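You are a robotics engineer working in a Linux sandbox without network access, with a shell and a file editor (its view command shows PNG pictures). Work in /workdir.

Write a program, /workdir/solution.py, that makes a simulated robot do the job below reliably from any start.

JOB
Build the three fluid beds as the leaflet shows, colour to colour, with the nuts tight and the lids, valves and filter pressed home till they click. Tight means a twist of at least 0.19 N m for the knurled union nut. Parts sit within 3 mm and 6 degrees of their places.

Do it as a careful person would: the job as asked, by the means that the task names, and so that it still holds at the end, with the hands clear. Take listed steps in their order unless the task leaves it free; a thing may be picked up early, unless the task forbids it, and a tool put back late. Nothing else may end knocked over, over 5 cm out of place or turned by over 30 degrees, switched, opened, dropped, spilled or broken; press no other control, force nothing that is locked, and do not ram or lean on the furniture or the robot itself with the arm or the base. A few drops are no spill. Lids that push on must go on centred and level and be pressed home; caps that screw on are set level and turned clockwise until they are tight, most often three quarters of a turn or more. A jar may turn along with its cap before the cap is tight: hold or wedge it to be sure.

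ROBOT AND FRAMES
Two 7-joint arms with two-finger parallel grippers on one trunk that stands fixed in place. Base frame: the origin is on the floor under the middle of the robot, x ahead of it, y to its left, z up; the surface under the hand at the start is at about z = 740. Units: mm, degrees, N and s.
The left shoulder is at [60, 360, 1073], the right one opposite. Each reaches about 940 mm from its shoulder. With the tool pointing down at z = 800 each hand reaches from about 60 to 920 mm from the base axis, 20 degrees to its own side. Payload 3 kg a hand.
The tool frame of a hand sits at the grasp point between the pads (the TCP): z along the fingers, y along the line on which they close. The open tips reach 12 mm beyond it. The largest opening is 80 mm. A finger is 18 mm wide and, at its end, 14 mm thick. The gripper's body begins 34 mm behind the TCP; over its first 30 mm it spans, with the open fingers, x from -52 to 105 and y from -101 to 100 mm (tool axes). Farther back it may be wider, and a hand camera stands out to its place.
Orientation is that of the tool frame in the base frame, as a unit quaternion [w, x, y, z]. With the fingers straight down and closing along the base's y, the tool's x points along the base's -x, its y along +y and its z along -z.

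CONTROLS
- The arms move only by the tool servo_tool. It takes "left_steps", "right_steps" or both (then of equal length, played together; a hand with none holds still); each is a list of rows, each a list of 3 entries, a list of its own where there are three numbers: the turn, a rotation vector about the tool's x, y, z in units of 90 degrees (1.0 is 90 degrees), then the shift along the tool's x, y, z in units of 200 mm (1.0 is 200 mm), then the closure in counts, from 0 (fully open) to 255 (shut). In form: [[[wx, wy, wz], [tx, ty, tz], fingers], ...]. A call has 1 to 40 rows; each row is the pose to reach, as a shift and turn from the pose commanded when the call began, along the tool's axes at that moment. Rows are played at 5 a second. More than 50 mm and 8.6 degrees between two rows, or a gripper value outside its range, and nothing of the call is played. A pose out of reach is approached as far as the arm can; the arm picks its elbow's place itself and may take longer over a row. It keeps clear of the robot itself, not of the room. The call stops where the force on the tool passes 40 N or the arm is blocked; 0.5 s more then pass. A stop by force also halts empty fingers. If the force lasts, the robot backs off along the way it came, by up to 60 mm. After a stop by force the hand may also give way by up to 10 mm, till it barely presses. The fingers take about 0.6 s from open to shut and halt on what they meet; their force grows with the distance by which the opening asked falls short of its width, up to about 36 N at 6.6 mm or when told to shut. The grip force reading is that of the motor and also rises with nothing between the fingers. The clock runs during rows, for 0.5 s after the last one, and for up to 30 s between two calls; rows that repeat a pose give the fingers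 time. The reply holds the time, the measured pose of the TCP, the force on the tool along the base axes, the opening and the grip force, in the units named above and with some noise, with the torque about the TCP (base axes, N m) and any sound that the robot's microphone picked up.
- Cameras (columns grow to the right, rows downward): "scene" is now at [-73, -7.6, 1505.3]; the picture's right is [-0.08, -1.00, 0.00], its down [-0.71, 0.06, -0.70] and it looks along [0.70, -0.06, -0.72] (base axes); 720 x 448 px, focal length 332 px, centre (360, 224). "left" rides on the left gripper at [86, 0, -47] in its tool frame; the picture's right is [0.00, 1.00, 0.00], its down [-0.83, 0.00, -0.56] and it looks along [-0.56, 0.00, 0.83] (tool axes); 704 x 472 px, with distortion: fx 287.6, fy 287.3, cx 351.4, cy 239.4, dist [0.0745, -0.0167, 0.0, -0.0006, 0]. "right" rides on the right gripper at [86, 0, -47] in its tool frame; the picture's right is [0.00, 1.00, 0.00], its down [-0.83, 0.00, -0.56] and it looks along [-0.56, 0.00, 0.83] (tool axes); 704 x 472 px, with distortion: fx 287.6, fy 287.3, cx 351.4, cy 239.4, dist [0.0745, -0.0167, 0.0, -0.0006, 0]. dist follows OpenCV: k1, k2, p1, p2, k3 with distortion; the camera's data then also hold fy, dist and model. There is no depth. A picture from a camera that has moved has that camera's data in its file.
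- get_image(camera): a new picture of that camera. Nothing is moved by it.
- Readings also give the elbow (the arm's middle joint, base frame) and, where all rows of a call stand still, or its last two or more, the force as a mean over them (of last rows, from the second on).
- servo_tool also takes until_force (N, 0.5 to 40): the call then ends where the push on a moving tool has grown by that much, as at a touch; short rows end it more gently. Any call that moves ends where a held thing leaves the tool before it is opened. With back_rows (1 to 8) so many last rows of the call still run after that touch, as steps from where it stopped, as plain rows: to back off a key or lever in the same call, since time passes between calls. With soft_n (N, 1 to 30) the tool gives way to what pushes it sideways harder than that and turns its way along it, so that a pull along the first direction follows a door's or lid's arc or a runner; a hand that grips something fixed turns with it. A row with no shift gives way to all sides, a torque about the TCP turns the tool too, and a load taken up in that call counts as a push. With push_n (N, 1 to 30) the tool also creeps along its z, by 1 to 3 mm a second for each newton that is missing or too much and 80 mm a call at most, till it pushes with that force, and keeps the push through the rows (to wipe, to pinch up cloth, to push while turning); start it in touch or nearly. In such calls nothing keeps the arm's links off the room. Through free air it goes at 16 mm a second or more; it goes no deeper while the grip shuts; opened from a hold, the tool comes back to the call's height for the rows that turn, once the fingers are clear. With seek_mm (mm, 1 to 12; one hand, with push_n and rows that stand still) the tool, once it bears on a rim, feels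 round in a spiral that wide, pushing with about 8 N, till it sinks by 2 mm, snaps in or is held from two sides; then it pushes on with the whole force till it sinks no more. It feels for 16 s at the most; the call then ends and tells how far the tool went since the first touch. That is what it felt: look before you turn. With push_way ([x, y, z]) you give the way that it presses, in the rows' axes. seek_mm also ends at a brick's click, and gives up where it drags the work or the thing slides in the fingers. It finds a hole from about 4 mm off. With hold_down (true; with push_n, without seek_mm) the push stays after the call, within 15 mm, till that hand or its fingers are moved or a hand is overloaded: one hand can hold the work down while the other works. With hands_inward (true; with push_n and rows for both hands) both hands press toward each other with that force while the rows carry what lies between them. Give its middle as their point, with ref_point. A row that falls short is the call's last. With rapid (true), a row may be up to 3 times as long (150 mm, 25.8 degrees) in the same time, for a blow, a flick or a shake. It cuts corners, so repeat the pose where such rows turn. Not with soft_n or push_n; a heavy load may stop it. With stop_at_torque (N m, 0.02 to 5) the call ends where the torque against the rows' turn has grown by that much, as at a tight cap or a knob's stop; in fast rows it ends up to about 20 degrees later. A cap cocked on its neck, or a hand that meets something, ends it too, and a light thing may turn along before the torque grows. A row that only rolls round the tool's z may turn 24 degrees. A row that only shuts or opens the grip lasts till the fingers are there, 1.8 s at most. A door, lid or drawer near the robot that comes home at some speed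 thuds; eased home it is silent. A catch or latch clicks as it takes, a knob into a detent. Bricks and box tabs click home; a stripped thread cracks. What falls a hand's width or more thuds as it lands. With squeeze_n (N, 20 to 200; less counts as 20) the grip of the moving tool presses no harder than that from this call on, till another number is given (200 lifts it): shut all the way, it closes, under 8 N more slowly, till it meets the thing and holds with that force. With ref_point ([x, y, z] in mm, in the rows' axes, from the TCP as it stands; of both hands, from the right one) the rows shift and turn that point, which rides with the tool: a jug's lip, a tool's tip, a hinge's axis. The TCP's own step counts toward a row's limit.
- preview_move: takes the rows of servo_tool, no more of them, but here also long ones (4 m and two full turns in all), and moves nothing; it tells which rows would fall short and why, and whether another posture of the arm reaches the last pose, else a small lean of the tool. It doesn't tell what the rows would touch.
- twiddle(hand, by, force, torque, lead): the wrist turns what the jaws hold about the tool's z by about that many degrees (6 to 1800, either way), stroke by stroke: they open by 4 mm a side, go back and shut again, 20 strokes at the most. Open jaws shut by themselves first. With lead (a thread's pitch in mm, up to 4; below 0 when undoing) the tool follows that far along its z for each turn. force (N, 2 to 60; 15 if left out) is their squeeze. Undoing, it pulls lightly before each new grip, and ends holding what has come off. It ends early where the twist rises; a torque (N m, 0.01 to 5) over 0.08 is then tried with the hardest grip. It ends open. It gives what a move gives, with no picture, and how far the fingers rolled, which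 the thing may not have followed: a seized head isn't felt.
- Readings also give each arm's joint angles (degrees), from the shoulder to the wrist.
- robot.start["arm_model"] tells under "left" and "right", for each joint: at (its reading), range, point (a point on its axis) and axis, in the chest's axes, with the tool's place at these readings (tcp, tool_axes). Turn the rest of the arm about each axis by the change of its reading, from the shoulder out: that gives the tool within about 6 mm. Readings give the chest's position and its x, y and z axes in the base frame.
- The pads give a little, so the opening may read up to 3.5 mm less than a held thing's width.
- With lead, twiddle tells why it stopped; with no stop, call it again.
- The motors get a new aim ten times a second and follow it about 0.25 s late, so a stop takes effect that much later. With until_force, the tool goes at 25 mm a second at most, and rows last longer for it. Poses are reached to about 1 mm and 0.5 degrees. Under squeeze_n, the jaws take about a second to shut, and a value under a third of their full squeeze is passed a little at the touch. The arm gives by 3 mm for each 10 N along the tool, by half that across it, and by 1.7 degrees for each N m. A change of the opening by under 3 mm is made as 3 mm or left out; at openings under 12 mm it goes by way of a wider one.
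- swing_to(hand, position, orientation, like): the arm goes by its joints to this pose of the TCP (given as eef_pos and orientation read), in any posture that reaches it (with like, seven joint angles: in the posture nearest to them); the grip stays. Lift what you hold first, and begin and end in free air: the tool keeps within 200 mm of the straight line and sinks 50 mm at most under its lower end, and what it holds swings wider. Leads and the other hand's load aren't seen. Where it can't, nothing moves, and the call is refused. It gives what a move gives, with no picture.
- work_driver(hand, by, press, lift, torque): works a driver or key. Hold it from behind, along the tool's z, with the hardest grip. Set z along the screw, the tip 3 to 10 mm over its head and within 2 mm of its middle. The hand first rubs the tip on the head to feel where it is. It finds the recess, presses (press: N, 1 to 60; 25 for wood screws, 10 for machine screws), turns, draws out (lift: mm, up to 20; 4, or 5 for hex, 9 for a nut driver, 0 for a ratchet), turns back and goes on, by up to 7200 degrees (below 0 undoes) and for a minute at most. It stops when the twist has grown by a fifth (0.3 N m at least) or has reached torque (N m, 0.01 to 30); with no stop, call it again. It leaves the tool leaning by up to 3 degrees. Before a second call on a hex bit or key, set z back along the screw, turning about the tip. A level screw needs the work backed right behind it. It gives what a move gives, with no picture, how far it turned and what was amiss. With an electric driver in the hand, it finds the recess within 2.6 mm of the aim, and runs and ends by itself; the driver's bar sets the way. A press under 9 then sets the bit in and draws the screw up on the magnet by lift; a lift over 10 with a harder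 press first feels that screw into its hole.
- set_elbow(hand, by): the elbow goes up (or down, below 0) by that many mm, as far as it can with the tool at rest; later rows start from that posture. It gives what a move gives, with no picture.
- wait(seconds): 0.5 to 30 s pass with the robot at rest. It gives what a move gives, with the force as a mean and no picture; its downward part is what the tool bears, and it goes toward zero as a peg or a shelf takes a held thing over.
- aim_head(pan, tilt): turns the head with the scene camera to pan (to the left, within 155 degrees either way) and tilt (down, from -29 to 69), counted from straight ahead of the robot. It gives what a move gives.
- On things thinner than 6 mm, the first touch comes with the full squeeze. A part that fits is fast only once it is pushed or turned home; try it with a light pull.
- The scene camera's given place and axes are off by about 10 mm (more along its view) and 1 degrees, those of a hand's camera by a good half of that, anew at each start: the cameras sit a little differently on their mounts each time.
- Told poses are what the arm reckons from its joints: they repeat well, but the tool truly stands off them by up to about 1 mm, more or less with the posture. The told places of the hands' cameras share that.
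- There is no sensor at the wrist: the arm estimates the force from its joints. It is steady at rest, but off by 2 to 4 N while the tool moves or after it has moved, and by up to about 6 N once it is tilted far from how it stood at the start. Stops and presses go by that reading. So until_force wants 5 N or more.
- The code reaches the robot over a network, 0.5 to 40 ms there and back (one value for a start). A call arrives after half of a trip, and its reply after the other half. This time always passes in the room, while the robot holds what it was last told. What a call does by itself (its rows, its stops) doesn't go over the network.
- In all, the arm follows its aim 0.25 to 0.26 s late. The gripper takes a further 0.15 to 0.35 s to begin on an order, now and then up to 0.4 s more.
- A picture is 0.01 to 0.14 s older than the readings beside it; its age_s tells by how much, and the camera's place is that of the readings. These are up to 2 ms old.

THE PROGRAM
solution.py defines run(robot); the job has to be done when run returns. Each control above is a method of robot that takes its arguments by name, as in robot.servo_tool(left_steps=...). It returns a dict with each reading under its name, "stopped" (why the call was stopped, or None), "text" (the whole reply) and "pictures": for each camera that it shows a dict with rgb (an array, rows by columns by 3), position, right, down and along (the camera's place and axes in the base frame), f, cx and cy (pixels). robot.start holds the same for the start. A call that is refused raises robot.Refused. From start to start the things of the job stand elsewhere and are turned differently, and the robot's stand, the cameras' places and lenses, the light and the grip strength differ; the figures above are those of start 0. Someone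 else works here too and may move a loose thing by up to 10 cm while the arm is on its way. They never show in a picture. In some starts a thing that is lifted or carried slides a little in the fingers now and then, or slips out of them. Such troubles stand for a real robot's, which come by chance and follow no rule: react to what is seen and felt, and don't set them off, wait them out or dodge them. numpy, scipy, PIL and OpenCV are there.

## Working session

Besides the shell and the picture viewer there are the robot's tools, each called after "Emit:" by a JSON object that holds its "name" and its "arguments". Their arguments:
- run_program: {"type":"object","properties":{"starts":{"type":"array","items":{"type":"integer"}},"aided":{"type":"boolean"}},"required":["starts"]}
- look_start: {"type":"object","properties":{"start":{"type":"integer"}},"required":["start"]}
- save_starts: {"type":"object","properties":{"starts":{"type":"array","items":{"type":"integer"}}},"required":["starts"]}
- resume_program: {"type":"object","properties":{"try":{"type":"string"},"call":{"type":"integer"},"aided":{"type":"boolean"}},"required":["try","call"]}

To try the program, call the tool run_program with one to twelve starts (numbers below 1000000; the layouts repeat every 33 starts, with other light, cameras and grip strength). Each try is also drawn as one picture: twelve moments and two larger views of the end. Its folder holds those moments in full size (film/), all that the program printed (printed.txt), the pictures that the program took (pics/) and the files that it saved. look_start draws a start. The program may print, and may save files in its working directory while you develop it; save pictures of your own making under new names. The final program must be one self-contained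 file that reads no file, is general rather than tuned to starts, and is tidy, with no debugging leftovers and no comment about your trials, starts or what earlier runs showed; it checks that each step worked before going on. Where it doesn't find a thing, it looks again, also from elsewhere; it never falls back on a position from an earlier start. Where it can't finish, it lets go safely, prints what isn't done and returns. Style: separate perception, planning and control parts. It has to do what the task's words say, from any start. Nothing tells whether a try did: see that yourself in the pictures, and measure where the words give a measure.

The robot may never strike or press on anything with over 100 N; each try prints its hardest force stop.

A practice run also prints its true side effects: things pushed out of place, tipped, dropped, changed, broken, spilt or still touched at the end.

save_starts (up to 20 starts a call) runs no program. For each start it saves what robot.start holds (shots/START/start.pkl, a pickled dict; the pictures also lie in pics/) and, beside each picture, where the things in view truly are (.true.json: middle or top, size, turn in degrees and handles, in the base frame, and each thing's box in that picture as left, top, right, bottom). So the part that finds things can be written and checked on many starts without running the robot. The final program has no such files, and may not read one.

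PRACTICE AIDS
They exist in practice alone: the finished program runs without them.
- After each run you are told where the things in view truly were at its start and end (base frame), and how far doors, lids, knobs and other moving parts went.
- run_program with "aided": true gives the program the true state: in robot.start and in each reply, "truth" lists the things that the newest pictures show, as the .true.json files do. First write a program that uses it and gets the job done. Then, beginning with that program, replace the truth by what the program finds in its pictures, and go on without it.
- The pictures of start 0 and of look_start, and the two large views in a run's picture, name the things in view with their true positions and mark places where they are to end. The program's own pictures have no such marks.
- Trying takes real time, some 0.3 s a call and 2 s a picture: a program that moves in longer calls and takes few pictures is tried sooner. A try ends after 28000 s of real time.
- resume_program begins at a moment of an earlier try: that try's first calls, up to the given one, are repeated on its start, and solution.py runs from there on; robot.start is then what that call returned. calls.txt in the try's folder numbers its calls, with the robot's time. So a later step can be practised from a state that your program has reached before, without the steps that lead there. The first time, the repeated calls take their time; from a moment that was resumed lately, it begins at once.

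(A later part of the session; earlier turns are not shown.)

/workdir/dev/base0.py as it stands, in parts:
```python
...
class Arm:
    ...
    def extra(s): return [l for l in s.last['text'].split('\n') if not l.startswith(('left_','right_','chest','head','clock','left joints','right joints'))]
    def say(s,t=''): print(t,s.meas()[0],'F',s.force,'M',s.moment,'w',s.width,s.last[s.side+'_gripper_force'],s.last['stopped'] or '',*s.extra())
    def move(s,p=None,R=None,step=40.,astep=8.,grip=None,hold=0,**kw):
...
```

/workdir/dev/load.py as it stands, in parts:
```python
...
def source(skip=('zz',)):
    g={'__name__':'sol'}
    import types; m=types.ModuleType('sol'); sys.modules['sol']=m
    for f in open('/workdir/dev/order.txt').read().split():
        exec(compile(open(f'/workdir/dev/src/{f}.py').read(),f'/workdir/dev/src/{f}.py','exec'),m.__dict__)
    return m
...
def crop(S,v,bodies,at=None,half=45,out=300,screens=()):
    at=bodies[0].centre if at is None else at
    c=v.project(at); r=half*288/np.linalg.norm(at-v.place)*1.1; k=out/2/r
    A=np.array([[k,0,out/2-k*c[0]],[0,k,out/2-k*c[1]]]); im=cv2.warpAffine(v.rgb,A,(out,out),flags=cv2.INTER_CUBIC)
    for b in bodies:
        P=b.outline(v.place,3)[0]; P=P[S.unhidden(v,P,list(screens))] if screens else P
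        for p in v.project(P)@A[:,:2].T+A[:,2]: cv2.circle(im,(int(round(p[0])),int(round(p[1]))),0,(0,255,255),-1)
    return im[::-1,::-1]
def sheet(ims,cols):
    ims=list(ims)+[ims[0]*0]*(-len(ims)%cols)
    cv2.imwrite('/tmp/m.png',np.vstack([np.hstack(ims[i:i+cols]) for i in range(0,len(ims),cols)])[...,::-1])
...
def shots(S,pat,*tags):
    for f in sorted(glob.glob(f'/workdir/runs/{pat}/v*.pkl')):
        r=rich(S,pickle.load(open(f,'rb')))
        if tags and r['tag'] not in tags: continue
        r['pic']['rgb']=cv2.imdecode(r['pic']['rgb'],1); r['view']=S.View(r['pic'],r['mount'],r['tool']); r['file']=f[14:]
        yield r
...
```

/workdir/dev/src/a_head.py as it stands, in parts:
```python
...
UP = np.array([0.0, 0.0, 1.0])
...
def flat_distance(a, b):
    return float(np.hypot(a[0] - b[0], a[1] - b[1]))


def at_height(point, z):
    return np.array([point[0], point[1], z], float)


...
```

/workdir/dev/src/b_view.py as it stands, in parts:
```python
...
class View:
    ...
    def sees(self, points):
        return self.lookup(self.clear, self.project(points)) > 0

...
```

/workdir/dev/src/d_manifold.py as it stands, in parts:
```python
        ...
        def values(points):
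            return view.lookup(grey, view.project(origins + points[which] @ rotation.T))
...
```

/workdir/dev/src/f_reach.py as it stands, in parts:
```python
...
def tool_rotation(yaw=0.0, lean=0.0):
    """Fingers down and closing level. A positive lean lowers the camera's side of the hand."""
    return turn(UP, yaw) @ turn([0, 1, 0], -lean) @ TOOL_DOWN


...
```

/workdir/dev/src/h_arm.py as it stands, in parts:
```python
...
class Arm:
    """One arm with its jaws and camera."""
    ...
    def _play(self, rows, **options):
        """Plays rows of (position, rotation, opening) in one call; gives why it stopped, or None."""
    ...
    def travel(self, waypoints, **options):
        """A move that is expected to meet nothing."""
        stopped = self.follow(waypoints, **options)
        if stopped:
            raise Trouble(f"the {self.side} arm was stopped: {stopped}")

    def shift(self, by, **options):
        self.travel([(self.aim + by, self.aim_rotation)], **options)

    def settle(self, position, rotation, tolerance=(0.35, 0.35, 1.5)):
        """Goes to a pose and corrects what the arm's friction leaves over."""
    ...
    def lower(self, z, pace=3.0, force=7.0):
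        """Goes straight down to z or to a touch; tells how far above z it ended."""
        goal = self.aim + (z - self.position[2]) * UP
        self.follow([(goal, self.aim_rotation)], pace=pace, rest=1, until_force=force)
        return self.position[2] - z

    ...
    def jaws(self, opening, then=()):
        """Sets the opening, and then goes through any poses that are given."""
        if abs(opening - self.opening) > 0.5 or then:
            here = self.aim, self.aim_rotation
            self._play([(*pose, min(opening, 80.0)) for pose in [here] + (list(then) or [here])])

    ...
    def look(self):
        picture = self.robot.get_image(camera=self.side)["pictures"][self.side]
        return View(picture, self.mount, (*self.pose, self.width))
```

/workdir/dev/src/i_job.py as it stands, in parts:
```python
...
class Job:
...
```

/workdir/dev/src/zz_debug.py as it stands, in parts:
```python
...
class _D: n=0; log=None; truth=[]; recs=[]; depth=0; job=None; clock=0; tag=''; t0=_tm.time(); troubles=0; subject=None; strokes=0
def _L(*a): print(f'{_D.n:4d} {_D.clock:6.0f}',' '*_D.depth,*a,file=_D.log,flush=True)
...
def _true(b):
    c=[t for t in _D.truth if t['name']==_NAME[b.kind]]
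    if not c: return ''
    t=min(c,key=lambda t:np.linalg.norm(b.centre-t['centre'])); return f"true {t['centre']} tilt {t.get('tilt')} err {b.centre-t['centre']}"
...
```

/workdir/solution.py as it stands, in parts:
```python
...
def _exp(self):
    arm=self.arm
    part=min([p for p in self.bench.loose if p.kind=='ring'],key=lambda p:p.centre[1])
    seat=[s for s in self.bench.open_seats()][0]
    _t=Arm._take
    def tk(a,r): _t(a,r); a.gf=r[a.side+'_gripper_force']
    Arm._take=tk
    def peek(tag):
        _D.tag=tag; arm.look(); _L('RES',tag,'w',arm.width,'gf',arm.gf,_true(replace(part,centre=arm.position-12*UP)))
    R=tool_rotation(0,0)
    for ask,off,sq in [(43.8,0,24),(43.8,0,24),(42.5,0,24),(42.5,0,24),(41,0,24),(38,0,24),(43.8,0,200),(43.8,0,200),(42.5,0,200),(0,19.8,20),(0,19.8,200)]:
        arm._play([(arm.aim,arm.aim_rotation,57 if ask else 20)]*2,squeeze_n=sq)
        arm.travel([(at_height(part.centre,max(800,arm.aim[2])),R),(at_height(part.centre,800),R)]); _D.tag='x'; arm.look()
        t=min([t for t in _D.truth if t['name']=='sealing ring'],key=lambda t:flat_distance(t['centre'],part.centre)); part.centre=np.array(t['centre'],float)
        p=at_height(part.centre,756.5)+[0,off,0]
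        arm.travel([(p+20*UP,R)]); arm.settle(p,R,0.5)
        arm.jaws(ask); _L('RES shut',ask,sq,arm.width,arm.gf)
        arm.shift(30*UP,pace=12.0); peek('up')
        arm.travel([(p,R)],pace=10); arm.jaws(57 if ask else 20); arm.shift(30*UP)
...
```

```bash
cd /workdir/dev/src; cat e_parts.py
```

```text
# ======================================================================================
# Perception: the parts and what else is on the table
# ======================================================================================

# How a part shows in a map of its key colour: height, inner and outer radius, weight of the surround.
SPOTS = {"lid": (15, 0, 22, 0.8), "tube": (33, 0, 22, 0), "nut": (15, 20, 30, 0.8), "disc": (7, 0, 22, 0.8),
         "filter": (15, 0, 28, 0), "valve": (7, 0, 8, 0.8), "ring": (7, 16, 23, 0.8)}
FAIR_MERIT, SURE_MERIT = 0.5, 0.62


class Map:
    """A patch of the table seen from above."""

    def __init__(self, low, high, cell):
        self.low, self.cell = np.array(low[:2], float), cell
        xs, ys = (np.arange(low[i], high[i], cell) for i in range(2))
        self.points = np.stack(np.broadcast_arrays(xs[:, None], ys[None], 0.0), -1)

    def index(self, points):
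        cells = np.clip(np.rint((points[..., :2] - self.low) / self.cell), 0, np.array(self.points.shape[:2]) - 1)
        return cells[..., 0].astype(int), cells[..., 1].astype(int)

    def blend(self, views, heights, images_of, manifold):
        """Means of several images of each view over a surface, in favour of near and steep views."""
        points = self.points + np.multiply.outer(heights, UP)
        total, weights = 0.0, 1e-3
        for view in views:
            pixels, sight = view.project(points), view.place - points
            seen = view.lookup(view.clear, pixels) > 0
            seen[seen] = ~manifold.hides(points[seen], view.place)
            weight = seen * (300 * sight[..., 2] / (sight ** 2).sum(-1)) ** 3
            total = total + weight * np.array([view.lookup(image, pixels) for image in images_of(view)])
            weights = weights + weight
        return (total / weights).astype(np.float32)


def unhidden(view, points, screens):
    return view.sees(points) & ~np.any([screen.hides(points, view.place) for screen in screens], 0)


def colour_match(view, body, screens, shifts=np.zeros((1, 3))):
    """How well the part's colours fill its shape and end at its outline, for each shift of it.

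    Also gives how fully the part and its key colour show, from 0 to 1.
    """
    sight = unit(body.centre - view.place)
    u, v = Body("", body.centre, sight).across()
    steps = np.linspace(-1, 1, 37) * (max(body.extent(way) for way in (u, v, -u, -v)) + 5)
    rays = unit(body.centre - view.place + steps[:, None, None] * u + steps[None, :, None] * v)
    depth, layer = body.hits(view.place, rays)
    solid = np.isfinite(depth)
    points = view.place + rays * np.where(solid, depth, np.linalg.norm(body.centre - view.place))[..., None]
    shown, pixels = unhidden(view, points, screens), view.project(points)
    halo = shown & ~solid & (cv2.dilate(solid.astype(np.uint8), np.ones((5, 5), np.uint8)) > 0)
    moves = (view.project(body.centre + shifts) - view.project(body.centre))[:, None]
    total, key, weights, share = np.zeros(len(shifts)), np.zeros(len(shifts)), 1e-9, 0.0
    for colour in {entry[4] for entry in body.layers}:
        patch = shown & np.isin(layer, [i for i, entry in enumerate(body.layers) if entry[4] == colour])
        if patch.any() and halo.any():
            image, weight = likeness(view, body.paint(colour)), np.sqrt(patch.sum())
            inside, outside = (view.lookup(image, pixels[area] + moves).mean(1, dtype=float)
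                               for area in (patch, halo))
            total, weights = total + weight * (inside - outside), weights + weight
            if colour == KEY_COLOUR[body.kind]:
                key, share = inside - outside, min((shown & solid).sum() / solid.sum(), 7 * patch.sum() / solid.sum())
    return np.minimum(total / weights, 3 * key), float(share)


def mean_match(views, body, screens, shifts=np.zeros((1, 3))):
    matches, shares = zip(*(colour_match(view, body, screens, shifts) for view in views))
    return np.dot(shares, matches) / max(sum(shares), 0.3)


def fit_body(views, body, screens, slack, reaches=(5, 3, 2, 2)):
    """Lays a part's outline on the pictures' edges.

    `slack` is how far it may be off sideways, in height and in tilt. Gives the fitted part, and for
    each point of its outline that shows, the clarity of the nearest edge and its distance in pixels.
    """
    start = body
    weight = 1 / np.r_[slack[0], slack[0], slack[1], np.radians([slack[2]] * 2)] ** 2
    for reach in reaches:
        found, pivots = [np.zeros((0, 7))], np.array(body.across())
        for view in views:
            points, tangents = body.outline(view.place, 1.2 if body.radius < 15 else 2.5)
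            shown = unhidden(view, points, screens)
            if shown.any():
                offset, gain, clarity = view.find_edges(points[shown], tangents[shown], reach)
                tilting = np.cross(points[shown] - body.centre, gain) @ pivots.T
                found.append(np.column_stack([gain, tilting, offset, clarity]))
        rows, (offsets, clarity) = np.vstack(found)[:, :5], np.vstack(found).T[5:]
        if len(rows) < 15:
            return body, np.zeros(1), np.zeros(1)
        trust = np.sqrt(clarity)
        step = robust_step(rows * trust[:, None], offsets * trust, 0.3 * reach * (trust + 1e-6), weight,
                           np.r_[start.centre - body.centre, pivots @ np.cross(body.axis, start.axis)])
        body = replace(body, centre=body.centre + step[:3],
                       axis=Rotation.from_rotvec(step[3:] @ pivots).apply(body.axis))
    return body, clarity, np.abs(offsets - rows @ step)


def resting_axes(kind):
    """The ways in which a part can rest; valves and the filter are upright only in the rack."""
    lying = [direction(azimuth, LYING_SLOPE.get(kind, 0.0)) for azimuth in range(0, 360, 20)]
    return [UP] if kind in ("disc", "ring") else [UP, -UP] + lying


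def key_offset(kind):
    """Where along its axis a part shows its key colour."""
    return float(np.mean([layer[:2] for layer in SHAPES[kind] if layer[4] == KEY_COLOUR[kind]]))


def best_views(views, point, manifold, slanting):
    """The three nearest views that show the place round this point, steeply or at a slant."""
    probes = circle(point, 18, 8)[0]

    def worth(view):
        sight = view.place - point
        angle = min(sight[2], 2 * np.hypot(*sight[:2])) if slanting else sight[2]
        return unhidden(view, probes, [manifold]).mean() ** 2 * angle / (sight @ sight)

    return sorted((view for view in views if worth(view) > 0), key=worth, reverse=True)[:3]


def colour_spots(patch, image, kind):
    """Places where a blended colour map looks like this kind of part, the likeliest first."""
    _, inner, outer, contrast = SPOTS[kind]
    steps = np.arange(-18, 19) * patch.cell
    radial = np.hypot(steps[:, None], steps[None])
    core = (radial >= inner) & (radial <= outer)
    around = ~core & (radial < outer + 8)
    response = cv2.filter2D(image, -1, core / core.sum() - contrast * around / around.sum())
    response = cv2.GaussianBlur(response, (0, 0), 0.5 if contrast else 3.0)
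    peaks = np.argwhere((response >= maximum_filter(response, 13)) & (response > 0.05))
    return [patch.points[i, j] for i, j in sorted(peaks, key=lambda ij: -response[tuple(ij)])]


def refine(views, body, manifold):
    """Fits a part that rests near the given pose; gives it and its merit from 0 to 1."""
    body, clarity, misses = fit_body(views, body, [manifold], (20.0, 1.0, 3.0 if body.radius > 15 else 15.0))
    on_edges = np.mean((clarity > 0) & (misses < 1))
    return body, float(np.sqrt(on_edges * max(mean_match(views, body, [manifold])[0], 0.25 * on_edges)))


def settled(body, eye, floor):
    """The part as it would rest on this floor and look the same from the eye, if that is near its pose."""
    lying = direction(heading(body.axis), LYING_SLOPE.get(body.kind, 0.0))
    resting = replace(body, axis=max((UP, -UP, lying), key=lambda axis: axis @ body.axis)).resting_on(floor)
    rise, sight = resting.centre[2] - body.centre[2], eye - body.centre
    if abs(rise) > 2.5 or angle_between(resting.axis, body.axis) > 8:
        return body
    return replace(resting, centre=body.centre + sight * rise / sight[2])


def best_fit(view, guesses, screens, slack):
    """Fits guesses at a part's pose to one close view, in favour of the first; None if the part isn't there."""
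    fits = []
    for guess in guesses:
        body, clarity, misses = fit_body([view], guess, screens, slack, (8, 6, 4, 3, 2, 2))
        match = mean_match([view], body, screens)[0]
        if match > 0.1 and np.mean((clarity > 0) & (misses < 1)) > 0.35:
            fits.append((np.mean(clarity * np.exp(-misses ** 2)) * match * (1.12 if guess is guesses[0] else 1), body))
    return max(fits, key=lambda fit: fit[0], default=(0, None))[1]


def examine(views, kind, colour, spot, floor_at, manifold):
    """The pose of a part that best explains a spot of colour, and its merit."""
    views = best_views(views, at_height(spot, floor_at(spot) + 8), manifold, slanting=kind == "tube")
    if not views:
        return None, 0.0
    steps = np.linspace(-1, 1, 15) * (28 if kind == "tube" else 14)
    shifts = grid_points(steps, steps, [0])
    guesses = []
    for floor in set(floor_at(spot + shifts)):
        for axis in resting_axes(kind):
            body = Body(kind, spot - key_offset(kind) * axis, axis, colour).resting_on(floor)
            if body.radius < 15 and axis[2] > 0.9:
                body.centre -= STUB_LENGTH * UP
            match = mean_match(views, body, [manifold], shifts) * (floor_at(body.centre + shifts) == floor)
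            guesses.append((match.max(), replace(body, centre=body.centre + shifts[match.argmax()])))
    guesses = sorted(guesses, key=lambda guess: -guess[0])[:2]
    return max((refine(views, body, manifold) for _, body in guesses), key=lambda result: result[1])


def find_parts(views, patch, manifold, floor_at, wanted, known):
    """Looks for the wanted parts, counted by (kind, colour), apart from those that are known."""
    found = []

    def taken(kind, place):
        return any(flat_distance(place, other.centre) < 0.8 * other.radius + 8
                   and (other.kind == kind or "ring" not in (kind, other.kind) or other.radius > 23)
                   for other in found + known + manifold.bodies)

    maps = {}
    for height in {SPOTS[kind][0] for kind, _ in wanted}:
        names = [(kind, colour) for kind, colour in wanted if SPOTS[kind][0] == height]
        maps.update(zip(names, patch.blend(
            views, floor_at(patch.points) + height,
            lambda view: [likeness(view, colour or KEY_COLOUR[kind]) for kind, colour in names], manifold)))
    for kind, colour in sorted(wanted, key=lambda name: list(SPOTS).index(name[0])):
        count, fair = wanted[kind, colour], []
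        spots = [spot for spot in colour_spots(patch, maps[kind, colour], kind) if not taken(kind, spot)]
        for spot in spots[:count + 8]:
            body, merit = examine(views, kind, colour, spot, floor_at, manifold)
            if merit > FAIR_MERIT and all(flat_distance(body.centre, b.centre) > 12 for b, _ in fair):
                fair.append((body, merit))
            if sum(merit > SURE_MERIT for _, merit in fair) >= count:
                break
        fair = [body for body, _ in sorted(fair, key=lambda result: -result[1]) if not taken(kind, body.centre)]
        found += fair[:count]
    return found


def find_held(view, held, pose):
    """How a part sits in the tool's frame, where it may have slid or swung; None if it is gone."""
    pads, slides = np.array([0.0, 0.0, 6.0]), grid_points(range(-8, 9, 2), [0], range(-4, 13, 2))
    guesses = []
    for swing in range(-40, 41, 10):
        pivot = turn([0, 1, 0], swing)
        swung = held.carried(pads - pivot @ pads, pivot)
        match = colour_match(view, swung.carried(*pose), [], slides @ pose[1].T)[0]
        match -= 0.005 * np.linalg.norm(slides, axis=1)
        guesses.append((match.max(), replace(swung, centre=swung.centre + slides[match.argmax()])))
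    sight = unit(held.centre - CAMERA_PLACE)
    guesses = [held] + [replace(body, centre=body.centre + depth * sight) for depth in (-4, 0, 4)
                        for _, body in sorted(guesses, key=lambda guess: -guess[0])[:3]]
    seen = best_fit(view, [body.carried(*pose) for body in guesses], [], (1.0, 1.0, 3.0))
    if seen is None:
        return None
    seen = seen.held_by(*pose)
    # One picture tells little of the depth and the swing, so small changes in them count for less.
    depth = (seen.centre - held.centre) @ sight
    if abs(depth) < 4.5 and angle_between(seen.axis, held.axis) < 5:
        seen.centre -= (0.75 if held.kind == "valve" else 0.5) * depth * sight
        seen.axis = unit(seen.axis + 3 * held.axis)
    return replace(seen, axis=centred(seen).axis)


def find_seated(view, seat, manifold):
    """The part in a seat, which may stand too high or cocked there; None if the seat is empty."""
    place = manifold.frame.to_base(seat.centre)
    guesses = [replace(seat, centre=place + rise * UP) for rise in (0, 3, 6, 9, 12, 16, 20)]
    return best_fit(view, guesses, [manifold], (0.1, 5.0, 3.0))


def find_rack(views, manifold):
    """The valve rack, told from the table's wood by its row of holes; None if it isn't there."""
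    frame = Frame(at_height(manifold.frame.origin, manifold.table + RACK_HEIGHT), manifold.frame.yaw)
    pattern = np.array([[0, y, 0] for y in RACK_HOLE_Y])
    for span, cell, yaws in ((360, 2.5, np.arange(-90, 90, 3)), (5, 0.5, np.arange(-3, 3.1, 0.25))):
        patch = Map(frame.origin - span - 90, frame.origin + span + 90, max(cell, 1.0))
        _, blue, light = patch.blend(views, frame.origin[2], hues, manifold)
        size = round(10 / patch.cell)
        rim = cv2.circle(np.zeros((2 * size + 1,) * 2, np.uint8), (size, size), size, 1)
        holes = np.clip(cv2.erode(light, rim) - light, 0, 0.5) * (cv2.dilate(blue, rim) < 0.12)
        holes = cv2.GaussianBlur(holes, (0, 0), 3 / patch.cell)

        def score(origins, rotation):
            return holes[patch.index(origins + pattern @ rotation.T)].mean(1)

        frame, merit = best_frame(score, frame.origin, (span, span), cell, frame.yaw + yaws)
    return Block(frame, RACK_X, RACK_Y) if merit > 0.15 else None


class Clutter:
    """All else on the table, such as the leaflet: the space through which no view sees bare wood."""

    CELL, TALLEST = 4.0, 280.0

    def __init__(self, views, low, high, table, known):
        self.patch, self.table = Map(low, high, self.CELL), table
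        self.ground = self.patch.points + table * UP
        free = self._empty(views, self.ground).astype(np.uint8)
        top = cv2.fillConvexPoly(np.zeros_like(free), cv2.convexHull(cv2.findNonZero(free)), 1)
        self.to_edge = distance_transform_edt(np.pad(top, 1))[1:-1, 1:-1] * self.CELL
        unknown = np.min([solid.distance(self.ground) for solid in known], 0) > 8
        covered = binary_opening((free == 0) & unknown & (self.to_edge > 40), np.ones((2, 2)))
        self.heights = covered * self.TALLEST
        self.carve(views)

    @staticmethod
    def _empty(views, points):
        for view in views:
            if "bare" not in view.cache:
                wood = cv2.erode((likeness(view, "wood") > 0.4) * view.clear, np.ones((7, 7)))
                view.cache["bare"] = cv2.dilate(wood, np.ones((5, 5))) > 0
        return np.any([view.lookup(view.cache["bare"], view.project(points)) & (points[..., 2] < view.place[2] - 40)
                       for view in views], 0)

    def carve(self, views):
        """Takes away what these views show to be empty."""
        for height in np.arange(0, self.TALLEST, 12):
            taller = self.heights > height
            self.heights[taller] = np.where(self._empty(views, self.ground[taller] + height * UP),
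                                            height, self.heights[taller])
        solid = self.heights[..., None] > np.arange(0, self.TALLEST + 50, self.CELL)
        solid[0, 0, 0] = True
        self.field = ((distance_transform_edt(~solid) - 1) * self.CELL).astype(np.float32)

    def distance(self, points):
        level = np.clip(np.rint((points[..., 2] - self.table) / self.CELL), 0, self.field.shape[2] - 1)
        return self.field[self.patch.index(points) + (level.astype(int),)]


class Bench:
    """What is known of the table. Each arm has its own frame for the manifold, since each errs in its own way."""

    EXTENT = np.array([[-380.0, -660.0, 0.0], [400.0, 580.0, 0.0]])

    def __init__(self, frames, seats, views):
        self.frames, self.seats = frames, seats
        self.fitted, self.loose = [], []
        manifold = self.manifold()
        self.low, self.high = manifold.frame.origin + self.EXTENT
        self.rack = find_rack(views, manifold)
        self.search(views)
        self.clutter = Clutter(views, self.low, self.high, manifold.table, self.blocks() + self.loose)

    def manifold(self, side=None, fitted=None):
        frames = [self.frames[side]] if side else list(self.frames.values())
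        frame = Frame(np.mean([f.origin for f in frames], 0), float(np.mean([f.yaw for f in frames])))
        return Manifold(frame, self.fitted if fitted is None else fitted)

    def blocks(self, side=None):
        return [self.manifold(side).plate] + ([self.rack] if self.rack else [])

    def fixtures(self, side, fitted=None):
        return self.blocks(side) + self.manifold(side, fitted).bodies + [self.clutter]

    def floor_at(self, points, side=None):
        floor = np.full(np.shape(points)[:-1], self.manifold(side).table)
        for block in self.blocks(side):
            floor = np.where(block.beyond(points) < 0, block.frame.origin[2], floor)
        return floor

    def open_seats(self):
        return [seat for seat in self.seats if not any(
            body.kind == seat.kind and flat_distance(body.centre, seat.centre) < 1 for body in self.fitted)]

    def missing(self):
        return (Counter((seat.kind, seat.colour) for seat in self.seats)
                - Counter((body.kind, body.colour) for body in self.fitted + self.loose))

    def search(self, views, side=None):
        """Forgets the parts that are no longer in their places, and looks for all that are missing."""
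        manifold = self.manifold(side)
        self.loose = [part for part in self.loose if not self.is_gone(part, views[-1], manifold)]
        if self.missing():
            self.loose += find_parts(views, Map(self.low, self.high, 3.0), manifold,
                                     lambda points: self.floor_at(points, side), self.missing(), self.loose)

    def is_gone(self, part, view, manifold):
        if np.linalg.norm(part.centre - view.place) > 380 or not view.sees(part.centre):
            return False
        screens = [manifold] + [other for other in self.loose if other is not part]
        match, share = colour_match(view, part, screens, grid_points([-2, 0, 2], [-2, 0, 2], [0]))
        return share > 0.6 and match.max() < 0.12

    def measure(self, part, views, side):
        """Brings a part's pose up to date from close views; raises Trouble if it isn't there."""
        self.search(views[-1:], side)
        if part in self.loose:
            manifold, shifts = self.manifold(side), grid_points(range(-10, 11), range(-10, 11), [0])
            rest = partial(settled, eye=views[-1].place, floor=self.floor_at(part.centre, side))
            moved = replace(part, centre=part.centre + shifts[mean_match(views, part, [manifold], shifts).argmax()])
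            better, merit = max((refine(views, guess, manifold) for guess in (part, moved)), key=lambda fit: fit[1])
            if merit > 0.36:
                part.centre, part.axis = rest(better).centre, rest(better).axis
                return
            self.loose.remove(part)
        raise Trouble(f"the {part} is no longer where it was")
```

```bash
cd /workdir; ls runs/024_start2 runs/024_start2/pics runs/024_start2/film; cat dev/load.py; cat dev/build.sh
```

```text
runs/024_start2:
calls.txt
film
film.png
log.txt
pics
printed.txt
solution.py
v0128.pkl

runs/024_start2/film:
00_182s.png
01_182s.png
02_182s.png
03_192s.png
04_192s.png
05_192s.png
06_192s.png
07_192s.png
08_192s.png
09_192s.png
10_192s.png
11_192s.png

runs/024_start2/pics:
149_left.json
149_left.png
152_left.json
152_left.png
import pickle, glob, sys, time, numpy as np, cv2
np.set_printoptions(precision=2,suppress=True,linewidth=170)
def source(skip=('zz',)):
    g={'__name__':'sol'}
    import types; m=types.ModuleType('sol'); sys.modules['sol']=m
    for f in open('/workdir/dev/order.txt').read().split():
        exec(compile(open(f'/workdir/dev/src/{f}.py').read(),f'/workdir/dev/src/{f}.py','exec'),m.__dict__)
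    return m
def rec(n):
    return pickle.load(open(glob.glob(f'/workdir/runs/01[2-4]_start{n}/rec.pkl')[0],'rb'))
def views(S,R):
    cal={r['side']:r for r in R if r['tag']=='calib'}
    V=[S.View(r['pic'],cal[r['side']]['mount'],r['tool']) for r in R if r['tag'] in('cal','survey')]
    fr=S.Frame((cal['left']['frame'][0]+cal['right']['frame'][0])/2,(cal['left']['frame'][1]+cal['right']['frame'][1])/2)
    T={}
    for r in R:
        for t in r.get('truth') or []: T[(t['name'],tuple(np.round(np.array(t['centre'])/4)))]=t
    return V,fr,list(T.values())
def crop(S,v,bodies,at=None,half=45,out=300,screens=()):
    at=bodies[0].centre if at is None else at
    c=v.project(at); r=half*288/np.linalg.norm(at-v.place)*1.1; k=out/2/r
    A=np.array([[k,0,out/2-k*c[0]],[0,k,out/2-k*c[1]]]); im=cv2.warpAffine(v.rgb,A,(out,out),flags=cv2.INTER_CUBIC)
    for b in bodies:
        P=b.outline(v.place,3)[0]; P=P[S.unhidden(v,P,list(screens))] if screens else P
        for p in v.project(P)@A[:,:2].T+A[:,2]: cv2.circle(im,(int(round(p[0])),int(round(p[1]))),0,(0,255,255),-1)
    return im[::-1,::-1]
def sheet(ims,cols):
    ims=list(ims)+[ims[0]*0]*(-len(ims)%cols)
    cv2.imwrite('/tmp/m.png',np.vstack([np.hstack(ims[i:i+cols]) for i in range(0,len(ims),cols)])[...,::-1])
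def rich(S,x,memo=None):
    memo={} if memo is None else memo
    if isinstance(x,dict) and '__c' in x:
        if id(x) not in memo: o=memo[id(x)]=object.__new__(getattr(S,x['__c'])); o.__dict__.update({k:rich(S,v,memo) for k,v in x.items() if k!='__c'})
        return memo[id(x)]
    if isinstance(x,dict): return {k:rich(S,v,memo) for k,v in x.items()}
    if isinstance(x,list): return [rich(S,v,memo) for v in x]
    return x
def shots(S,pat,*tags):
    for f in sorted(glob.glob(f'/workdir/runs/{pat}/v*.pkl')):
        r=rich(S,pickle.load(open(f,'rb')))
        if tags and r['tag'] not in tags: continue
        r['pic']['rgb']=cv2.imdecode(r['pic']['rgb'],1); r['view']=S.View(r['pic'],r['mount'],r['tool']); r['file']=f[14:]
        yield r
NAME={'disc':'porous disc','ring':'sealing ring','tube':'powder tube','nut':'knurled union nut','lid':'dust lid','valve':'needle valve','filter':'air filter'}
def true_of(r,b):
    c=[t for t in r['truth'] if t['name']==NAME[b.kind]]
    return min(c,key=lambda t:np.linalg.norm(b.centre-t['centre'])) if c else None
#!/bin/bash
# build.sh -> final solution.py ; build.sh dbg [RESUME=abs.pkl] [UNTIL=kind] [CAP=minutes] [MAXT=troubles] [PEEK=strokes] [EXTRA=file] -> with logging
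cd /workdir/dev
python - "$@" <<'PY'
import sys
a=sys.argv[1:]
s='\n\n\n'.join(open(f'src/{f}.py').read().strip('\n') for f in open('order.txt').read().split())+'\n'
if a:
    o=dict(RESUME=None,UNTIL=None,CAP=50,MAXT=8,PEEK=0,EXTRA=None)
    for x in a[1:]:
        k,v=x.split('='); assert k in o; o[k]=int(v) if v.isdigit() else v
    s+='\n'+''.join(f'_{k}={v!r}\n' for k,v in o.items())+open('src/zz_debug.py').read()
    if o['EXTRA']: s+=open(o['EXTRA']).read()
compile(s,'solution.py','exec'); open('/workdir/solution.py','w').write(s); print(s.count('\n'),'lines')
PY
```

```bash
cd /workdir/dev; rm -f /tmp/m.png; python - <<'E'
from load import *
S=source()
for r in shots(S,'024_start2'):
    for t in r['truth']: print(t['name'],t['centre'],t['size'],t.get('tilt'))
    cv2.imwrite('/tmp/m.png',r['view'].rgb[::-1,::-1,::-1])
E
```

```text
porous disc [628.0, 180.0, 776.0] [45.0, 45.0, 10.0] 0
sealing ring [392.0, 308.0, 744.0] [45.0, 45.0, 8.0] 0
powder tube [483.0, -350.0, 771.0] [45.0, 45.0, 62.0] 0
porous disc [627.0, -10.0, 776.0] [45.0, 45.0, 10.0] 0
sealing ring [657.0, 266.0, 744.0] [45.0, 45.0, 8.0] 0
powder tube [876.0, -246.0, 771.0] [45.0, 45.0, 62.0] 0
porous disc [627.0, 85.0, 776.0] [45.0, 45.0, 10.0] 0
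sealing ring [744.0, 315.0, 744.0] [45.0, 45.0, 8.0] 0
powder tube [420.0, -10.0, 771.0] [45.0, 45.0, 62.0] 0
knurled union nut [659.0, -164.0, 749.0] [59.0, 59.0, 19.0] 0
dust lid [770.0, 149.0, 747.0] [47.0, 47.0, 15.0] 0
needle valve [742.0, 269.0, 748.0] [18.0, 18.0, 36.0] 84
knurled union nut [626.0, -262.0, 749.0] [59.0, 59.0, 19.0] 0
dust lid [815.0, 250.0, 747.0] [47.0, 47.0, 15.0] 0
needle valve [731.0, -190.0, 748.0] [18.0, 18.0, 36.0] 84
knurled union nut [751.0, -263.0, 749.0] [59.0, 59.0, 19.0] 0
```

View /tmp/m.png

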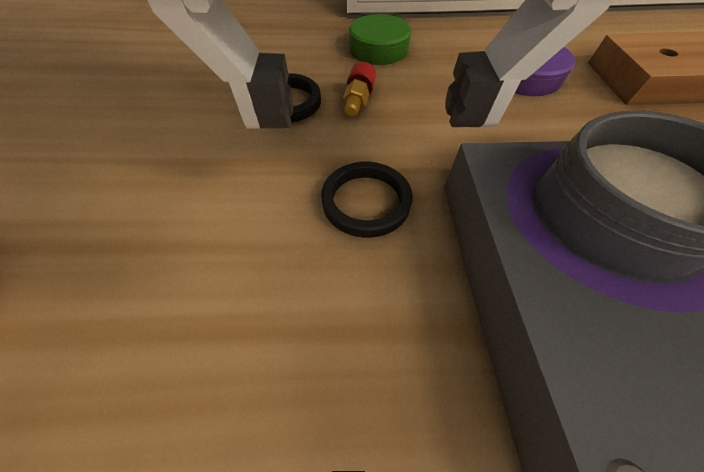

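```bash
cd /workdir/dev; cat > x_ring.py <<'E'
def _exp(self):
    arm=self.arm
    part=min([p for p in self.bench.loose if p.kind=='ring'],key=lambda p:p.centre[1])
    _t=Arm._take
    def tk(a,r): _t(a,r); a.gf=r[a.side+'_gripper_force']
    Arm._take=tk
    def peek(tag):
        _D.tag=tag; arm.look(); _L('RES',tag,'w',arm.width,'gf',arm.gf,_true(replace(part,centre=arm.position-12*UP)))
    R=tool_rotation(-90,0)
    for ask,off,sq in [(43.8,0,24),(43.8,0,200),(42.5,0,24),(42.5,0,200),(41,0,24),(41,0,200),(38,0,200),(30,0,200),(0,19.8,20),(3,19.8,200),(0,19.8,200)]:
        arm._play([(arm.aim,arm.aim_rotation,57 if not off else 20)]*2,squeeze_n=sq)
        arm.travel([(at_height(part.centre,max(810,arm.aim[2])),R),(at_height(part.centre,810),R)]); _D.tag='x'; arm.look()
        t=min([t for t in _D.truth if t['name']=='sealing ring'],key=lambda t:flat_distance(t['centre'],part.centre)); part.centre=np.array(t['centre'],float)
        p=at_height(part.centre,756.5)+[off,0,0]
        arm.travel([(p+20*UP,R)],pace=10); arm.settle(p+20*UP,R,0.5); arm.lower(p[2],pace=5.0)
        arm.jaws(ask); _L('RES shut',ask,sq,arm.width,arm.gf)
        arm.shift(30*UP,pace=12.0); peek('up')
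        arm.lower(p[2],pace=5.0); arm.jaws(57 if not off else 20); arm.shift(30*UP)
Job.build=_exp
E
./build.sh dbg RESUME=/workdir/runs/021_start2/ck125.pkl EXTRA=x_ring.py CAP=12
```

```text
2148 lines
```

Emit:
{"name": "resume_program", "arguments": {"try": "021_start2", "call": 125, "aided": true}}

```text
start 2: the program ran to its end; ended at 332 s after 134 calls; force stops 0; side effects: none; picture: runs/025_start2/film.png
truly, at the start (base frame, mm): porous disc middle [842.0, 372.0, 745.0], turned -105.0 degrees; sealing ring middle [392.0, 308.0, 744.0], turned 91.0 degrees; powder tube middle [483.0, -350.0, 771.0], turned -178.0 degrees; porous disc middle [415.0, 181.0, 745.0], turned -66.0 degrees; sealing ring middle [657.0, 266.0, 744.0], turned 11.0 degrees; powder tube middle [876.0, -246.0, 771.0], turned 124.0 degrees; porous disc middle [652.0, 359.0, 745.0], turned -64.0 degrees; sealing ring middle [744.0, 315.0, 744.0], turned 41.0 degrees; powder tube middle [420.0, -10.0, 771.0], turned -147.0 degrees; knurled union nut middle [659.0, -164.0, 749.0], turned -5.0 degrees; dust lid middle [770.0, 149.0, 747.0], turned -72.0 degrees; needle valve middle [742.0, 269.0, 748.0], turned -99.0 degrees; knurled union nut middle [626.0, -262.0, 749.0], turned -139.0 degrees; dust lid middle [815.0, 250.0, 747.0], turned -88.0 degrees; needle valve middle [731.0, -190.0, 748.0], turned -85.0 degrees; knurled union nut middle [751.0, -263.0, 749.0], turned -172.0 degrees
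truly, at the end (base frame, mm): porous disc middle [628.0, 180.0, 776.0], turned -89.0 degrees; sealing ring middle [392.0, 308.0, 744.0], turned 91.0 degrees; powder tube middle [483.0, -350.0, 771.0], turned -178.0 degrees; porous disc middle [627.0, -10.0, 776.0], turned -11.0 degrees; sealing ring middle [662.0, 268.0, 744.0], turned 11.0 degrees; powder tube middle [876.0, -246.0, 771.0], turned 124.0 degrees; porous disc middle [627.0, 85.0, 776.0], turned -49.0 degrees; sealing ring middle [744.0, 315.0, 744.0], turned 41.0 degrees; powder tube middle [420.0, -10.0, 771.0], turned -147.0 degrees; knurled union nut middle [659.0, -164.0, 749.0], turned -5.0 degrees; dust lid middle [770.0, 149.0, 747.0], turned -72.0 degrees; needle valve middle [742.0, 269.0, 748.0], turned -99.0 degrees; knurled union nut middle [626.0, -262.0, 749.0], turned -139.0 degrees; dust lid middle [815.0, 250.0, 747.0], turned -88.0 degrees; needle valve middle [731.0, -190.0, 748.0], turned -85.0 degrees; knurled union nut middle [751.0, -263.0, 749.0], turned -172.0 degrees
The three fluid beds are built.
real 100 cpu 2
```

```bash
cd /workdir/dev; grep RES ../runs/025_start2/log.txt | cut -c1-150; rm -f /tmp/m.png; python - <<'E'
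from load import *
S=source()
ims=[]
for r in shots(S,'025_start2','up'):
    p,R,w=r['tool']
    ims.append(crop(S,r['view'],[],at=p+R@[0,0,12],half=50,out=300))
sheet(ims,4)
E
```

```text
 132    192  RES shut 43.8 24 45.1 0.1
 134    193  RES up w 45.1 gf 0.0 true [657.0, 266.0, 744.0] tilt 0 err [-0.7 -0.3 30.9]
 144    205  RES shut 43.8 200 44.2 0.0
 146    206  RES up w 44.2 gf 0.0 true [657.0, 266.0, 744.0] tilt 0 err [ 0.2  0.2 30.9]
 155    216  RES shut 42.5 24 42.5 1.0
 157    217  RES up w 42.2 gf 0.0 true [657.0, 267.0, 748.0] tilt 5 err [ 0.  -0.2 26.3]
 166    228  RES shut 42.5 200 42.7 1.5
 168    229  RES up w 42.7 gf 1.8 true [656.0, 267.0, 772.0] tilt 0 err [-0.1 -0.1  2.6]
 178    240  RES shut 41 24 41.3 0.2
 180    242  RES up w 41.3 gf 0.0 true [655.0, 267.0, 744.0] tilt 0 err [-0.6 -0.1 30.3]
 192    255  RES shut 41 200 41.5 1.6
 194    256  RES up w 41.3 gf 0.1 true [656.0, 267.0, 744.0] tilt 0 err [-0.9 -0.7 29.7]
 203    267  RES shut 38 200 36.0 0.8
 205    268  RES up w 38.9 gf 0.0 true [656.0, 267.0, 744.0] tilt 0 err [-0.8 -0.5 29.6]
 217    282  RES shut 30 200 30.5 2.0
 219    283  RES up w 30.5 gf 2.4 true [655.0, 267.0, 774.0] tilt 0 err [-0.2 -0.2  0. ]
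 228    296  RES shut 0 20 6.0 35.1
 230    297  RES up w 6.0 gf 35.5 true [657.0, 267.0, 774.0] tilt 0 err [18.4 -0.1  0.7]
 239    307  RES shut 3 200 6.0 35.3
 241    308  RES up w 6.0 gf 35.1 true [659.0, 267.0, 774.0] tilt 0 err [18.5 -0.4  1. ]
 251    320  RES shut 0 200 6.0 40.4
 253    322  RES up w 6.0 gf 40.2 true [662.0, 268.0, 774.0] tilt 0 err [17.9 -0.3  0.3]
```

View /tmp/m.png

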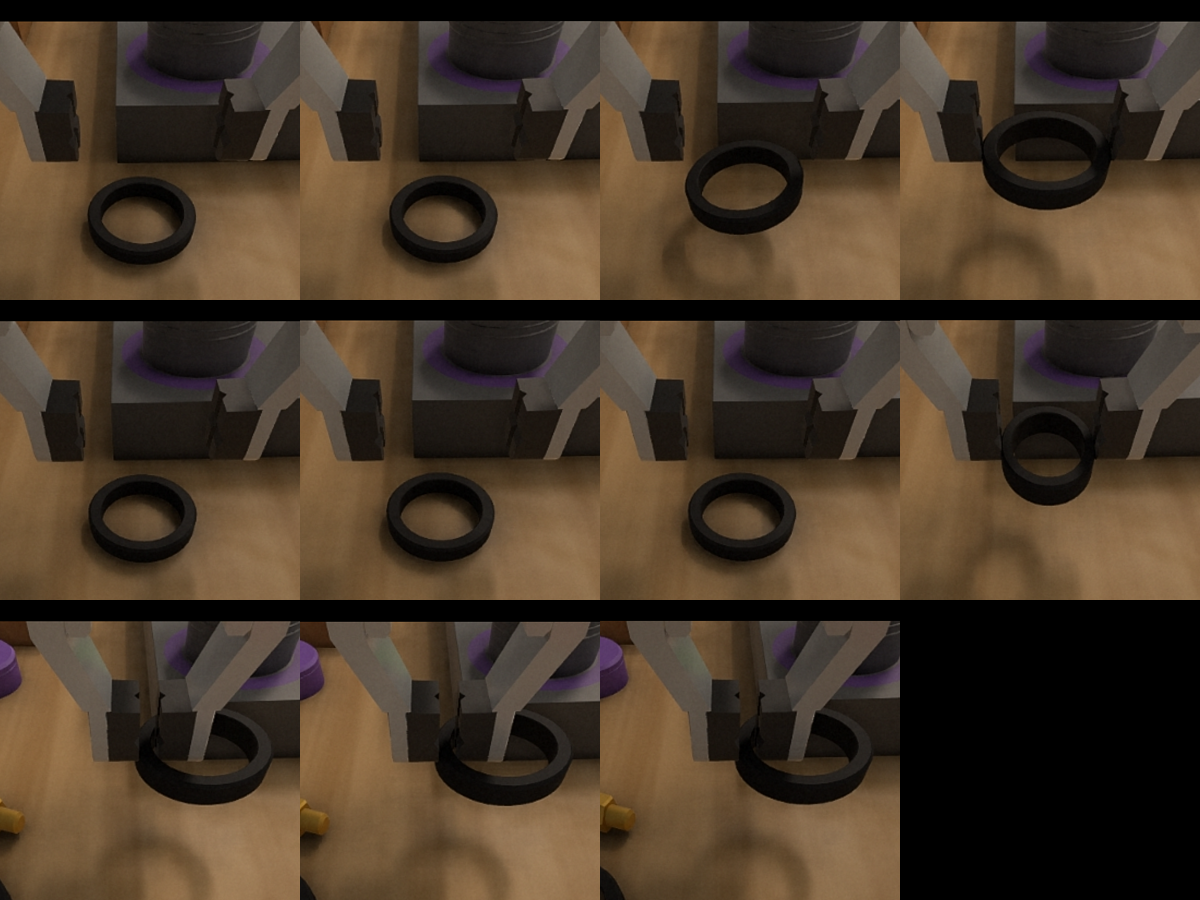

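```bash
cd /workdir
cd dev; cp -r src bak/src_ctx5; ls ../runs/021_start0 | head -50 | tr '\n' ' '; rm -f /tmp/m.png; python - <<'E'
from load import *
import json
S=source()
# how close do valves/filters come to rings in the shown starts?
for n in range(20):
    T={}
    for f in glob.glob(f'/workdir/shots/{n}/pics/*.true.json'):
        d=json.load(open(f)); d=d if isinstance(d,list) else d.get('things',d)
        for t in d: T[(t['name'],tuple(t['centre']))]=t
    T=list(T.values())
    for a in T:
        for b in T:
            if a is not b and a['name'] in('needle valve','air filter') and S.flat_distance(a['centre'],b['centre'])<42: print(n,a['name'],a['centre'],a['tilt'],b['name'],b['centre'],b['tilt'],round(S.flat_distance(a['centre'],b['centre'])))
R=list(shots(S,'021_start0'))
T=[t for r in R for t in r['truth']]
ring=min([(S.flat_distance(a['centre'],b['centre']),a['centre']) for a in T if a['name']=='sealing ring' for b in T if b['name']=='needle valve'])[1]
ring=np.array(ring,float)
V=sorted([r['view'] for r in R if r['view'].sees(ring)],key=lambda v:np.linalg.norm(v.place-ring))[:4]
sheet([crop(S,v,[],at=ring,half=45) for v in V],4)
E
```

```text
calls.txt film film.png log.txt pics printed.txt solution.py v0010.pkl v0012.pkl v0014.pkl v0016.pkl v0018.pkl v0020.pkl v0022.pkl v0024.pkl v0026.pkl v0028.pkl v0030.pkl v0032.pkl v0037.pkl v0039.pkl v0041.pkl v0043.pkl v0045.pkl v0047.pkl v0049.pkl v0051.pkl v0053.pkl v0055.pkl v0057.pkl v0059.pkl 0 needle valve [536.0, 57.0, 752.0] 60 sealing ring [544.0, 58.0, 744.0] 0 8
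11 needle valve [522.0, 100.0, 754.0] 107 sealing ring [512.0, 105.0, 744.0] 0 11
13 needle valve [544.0, 348.0, 748.0] 84 sealing ring [530.0, 375.0, 744.0] 0 30
```

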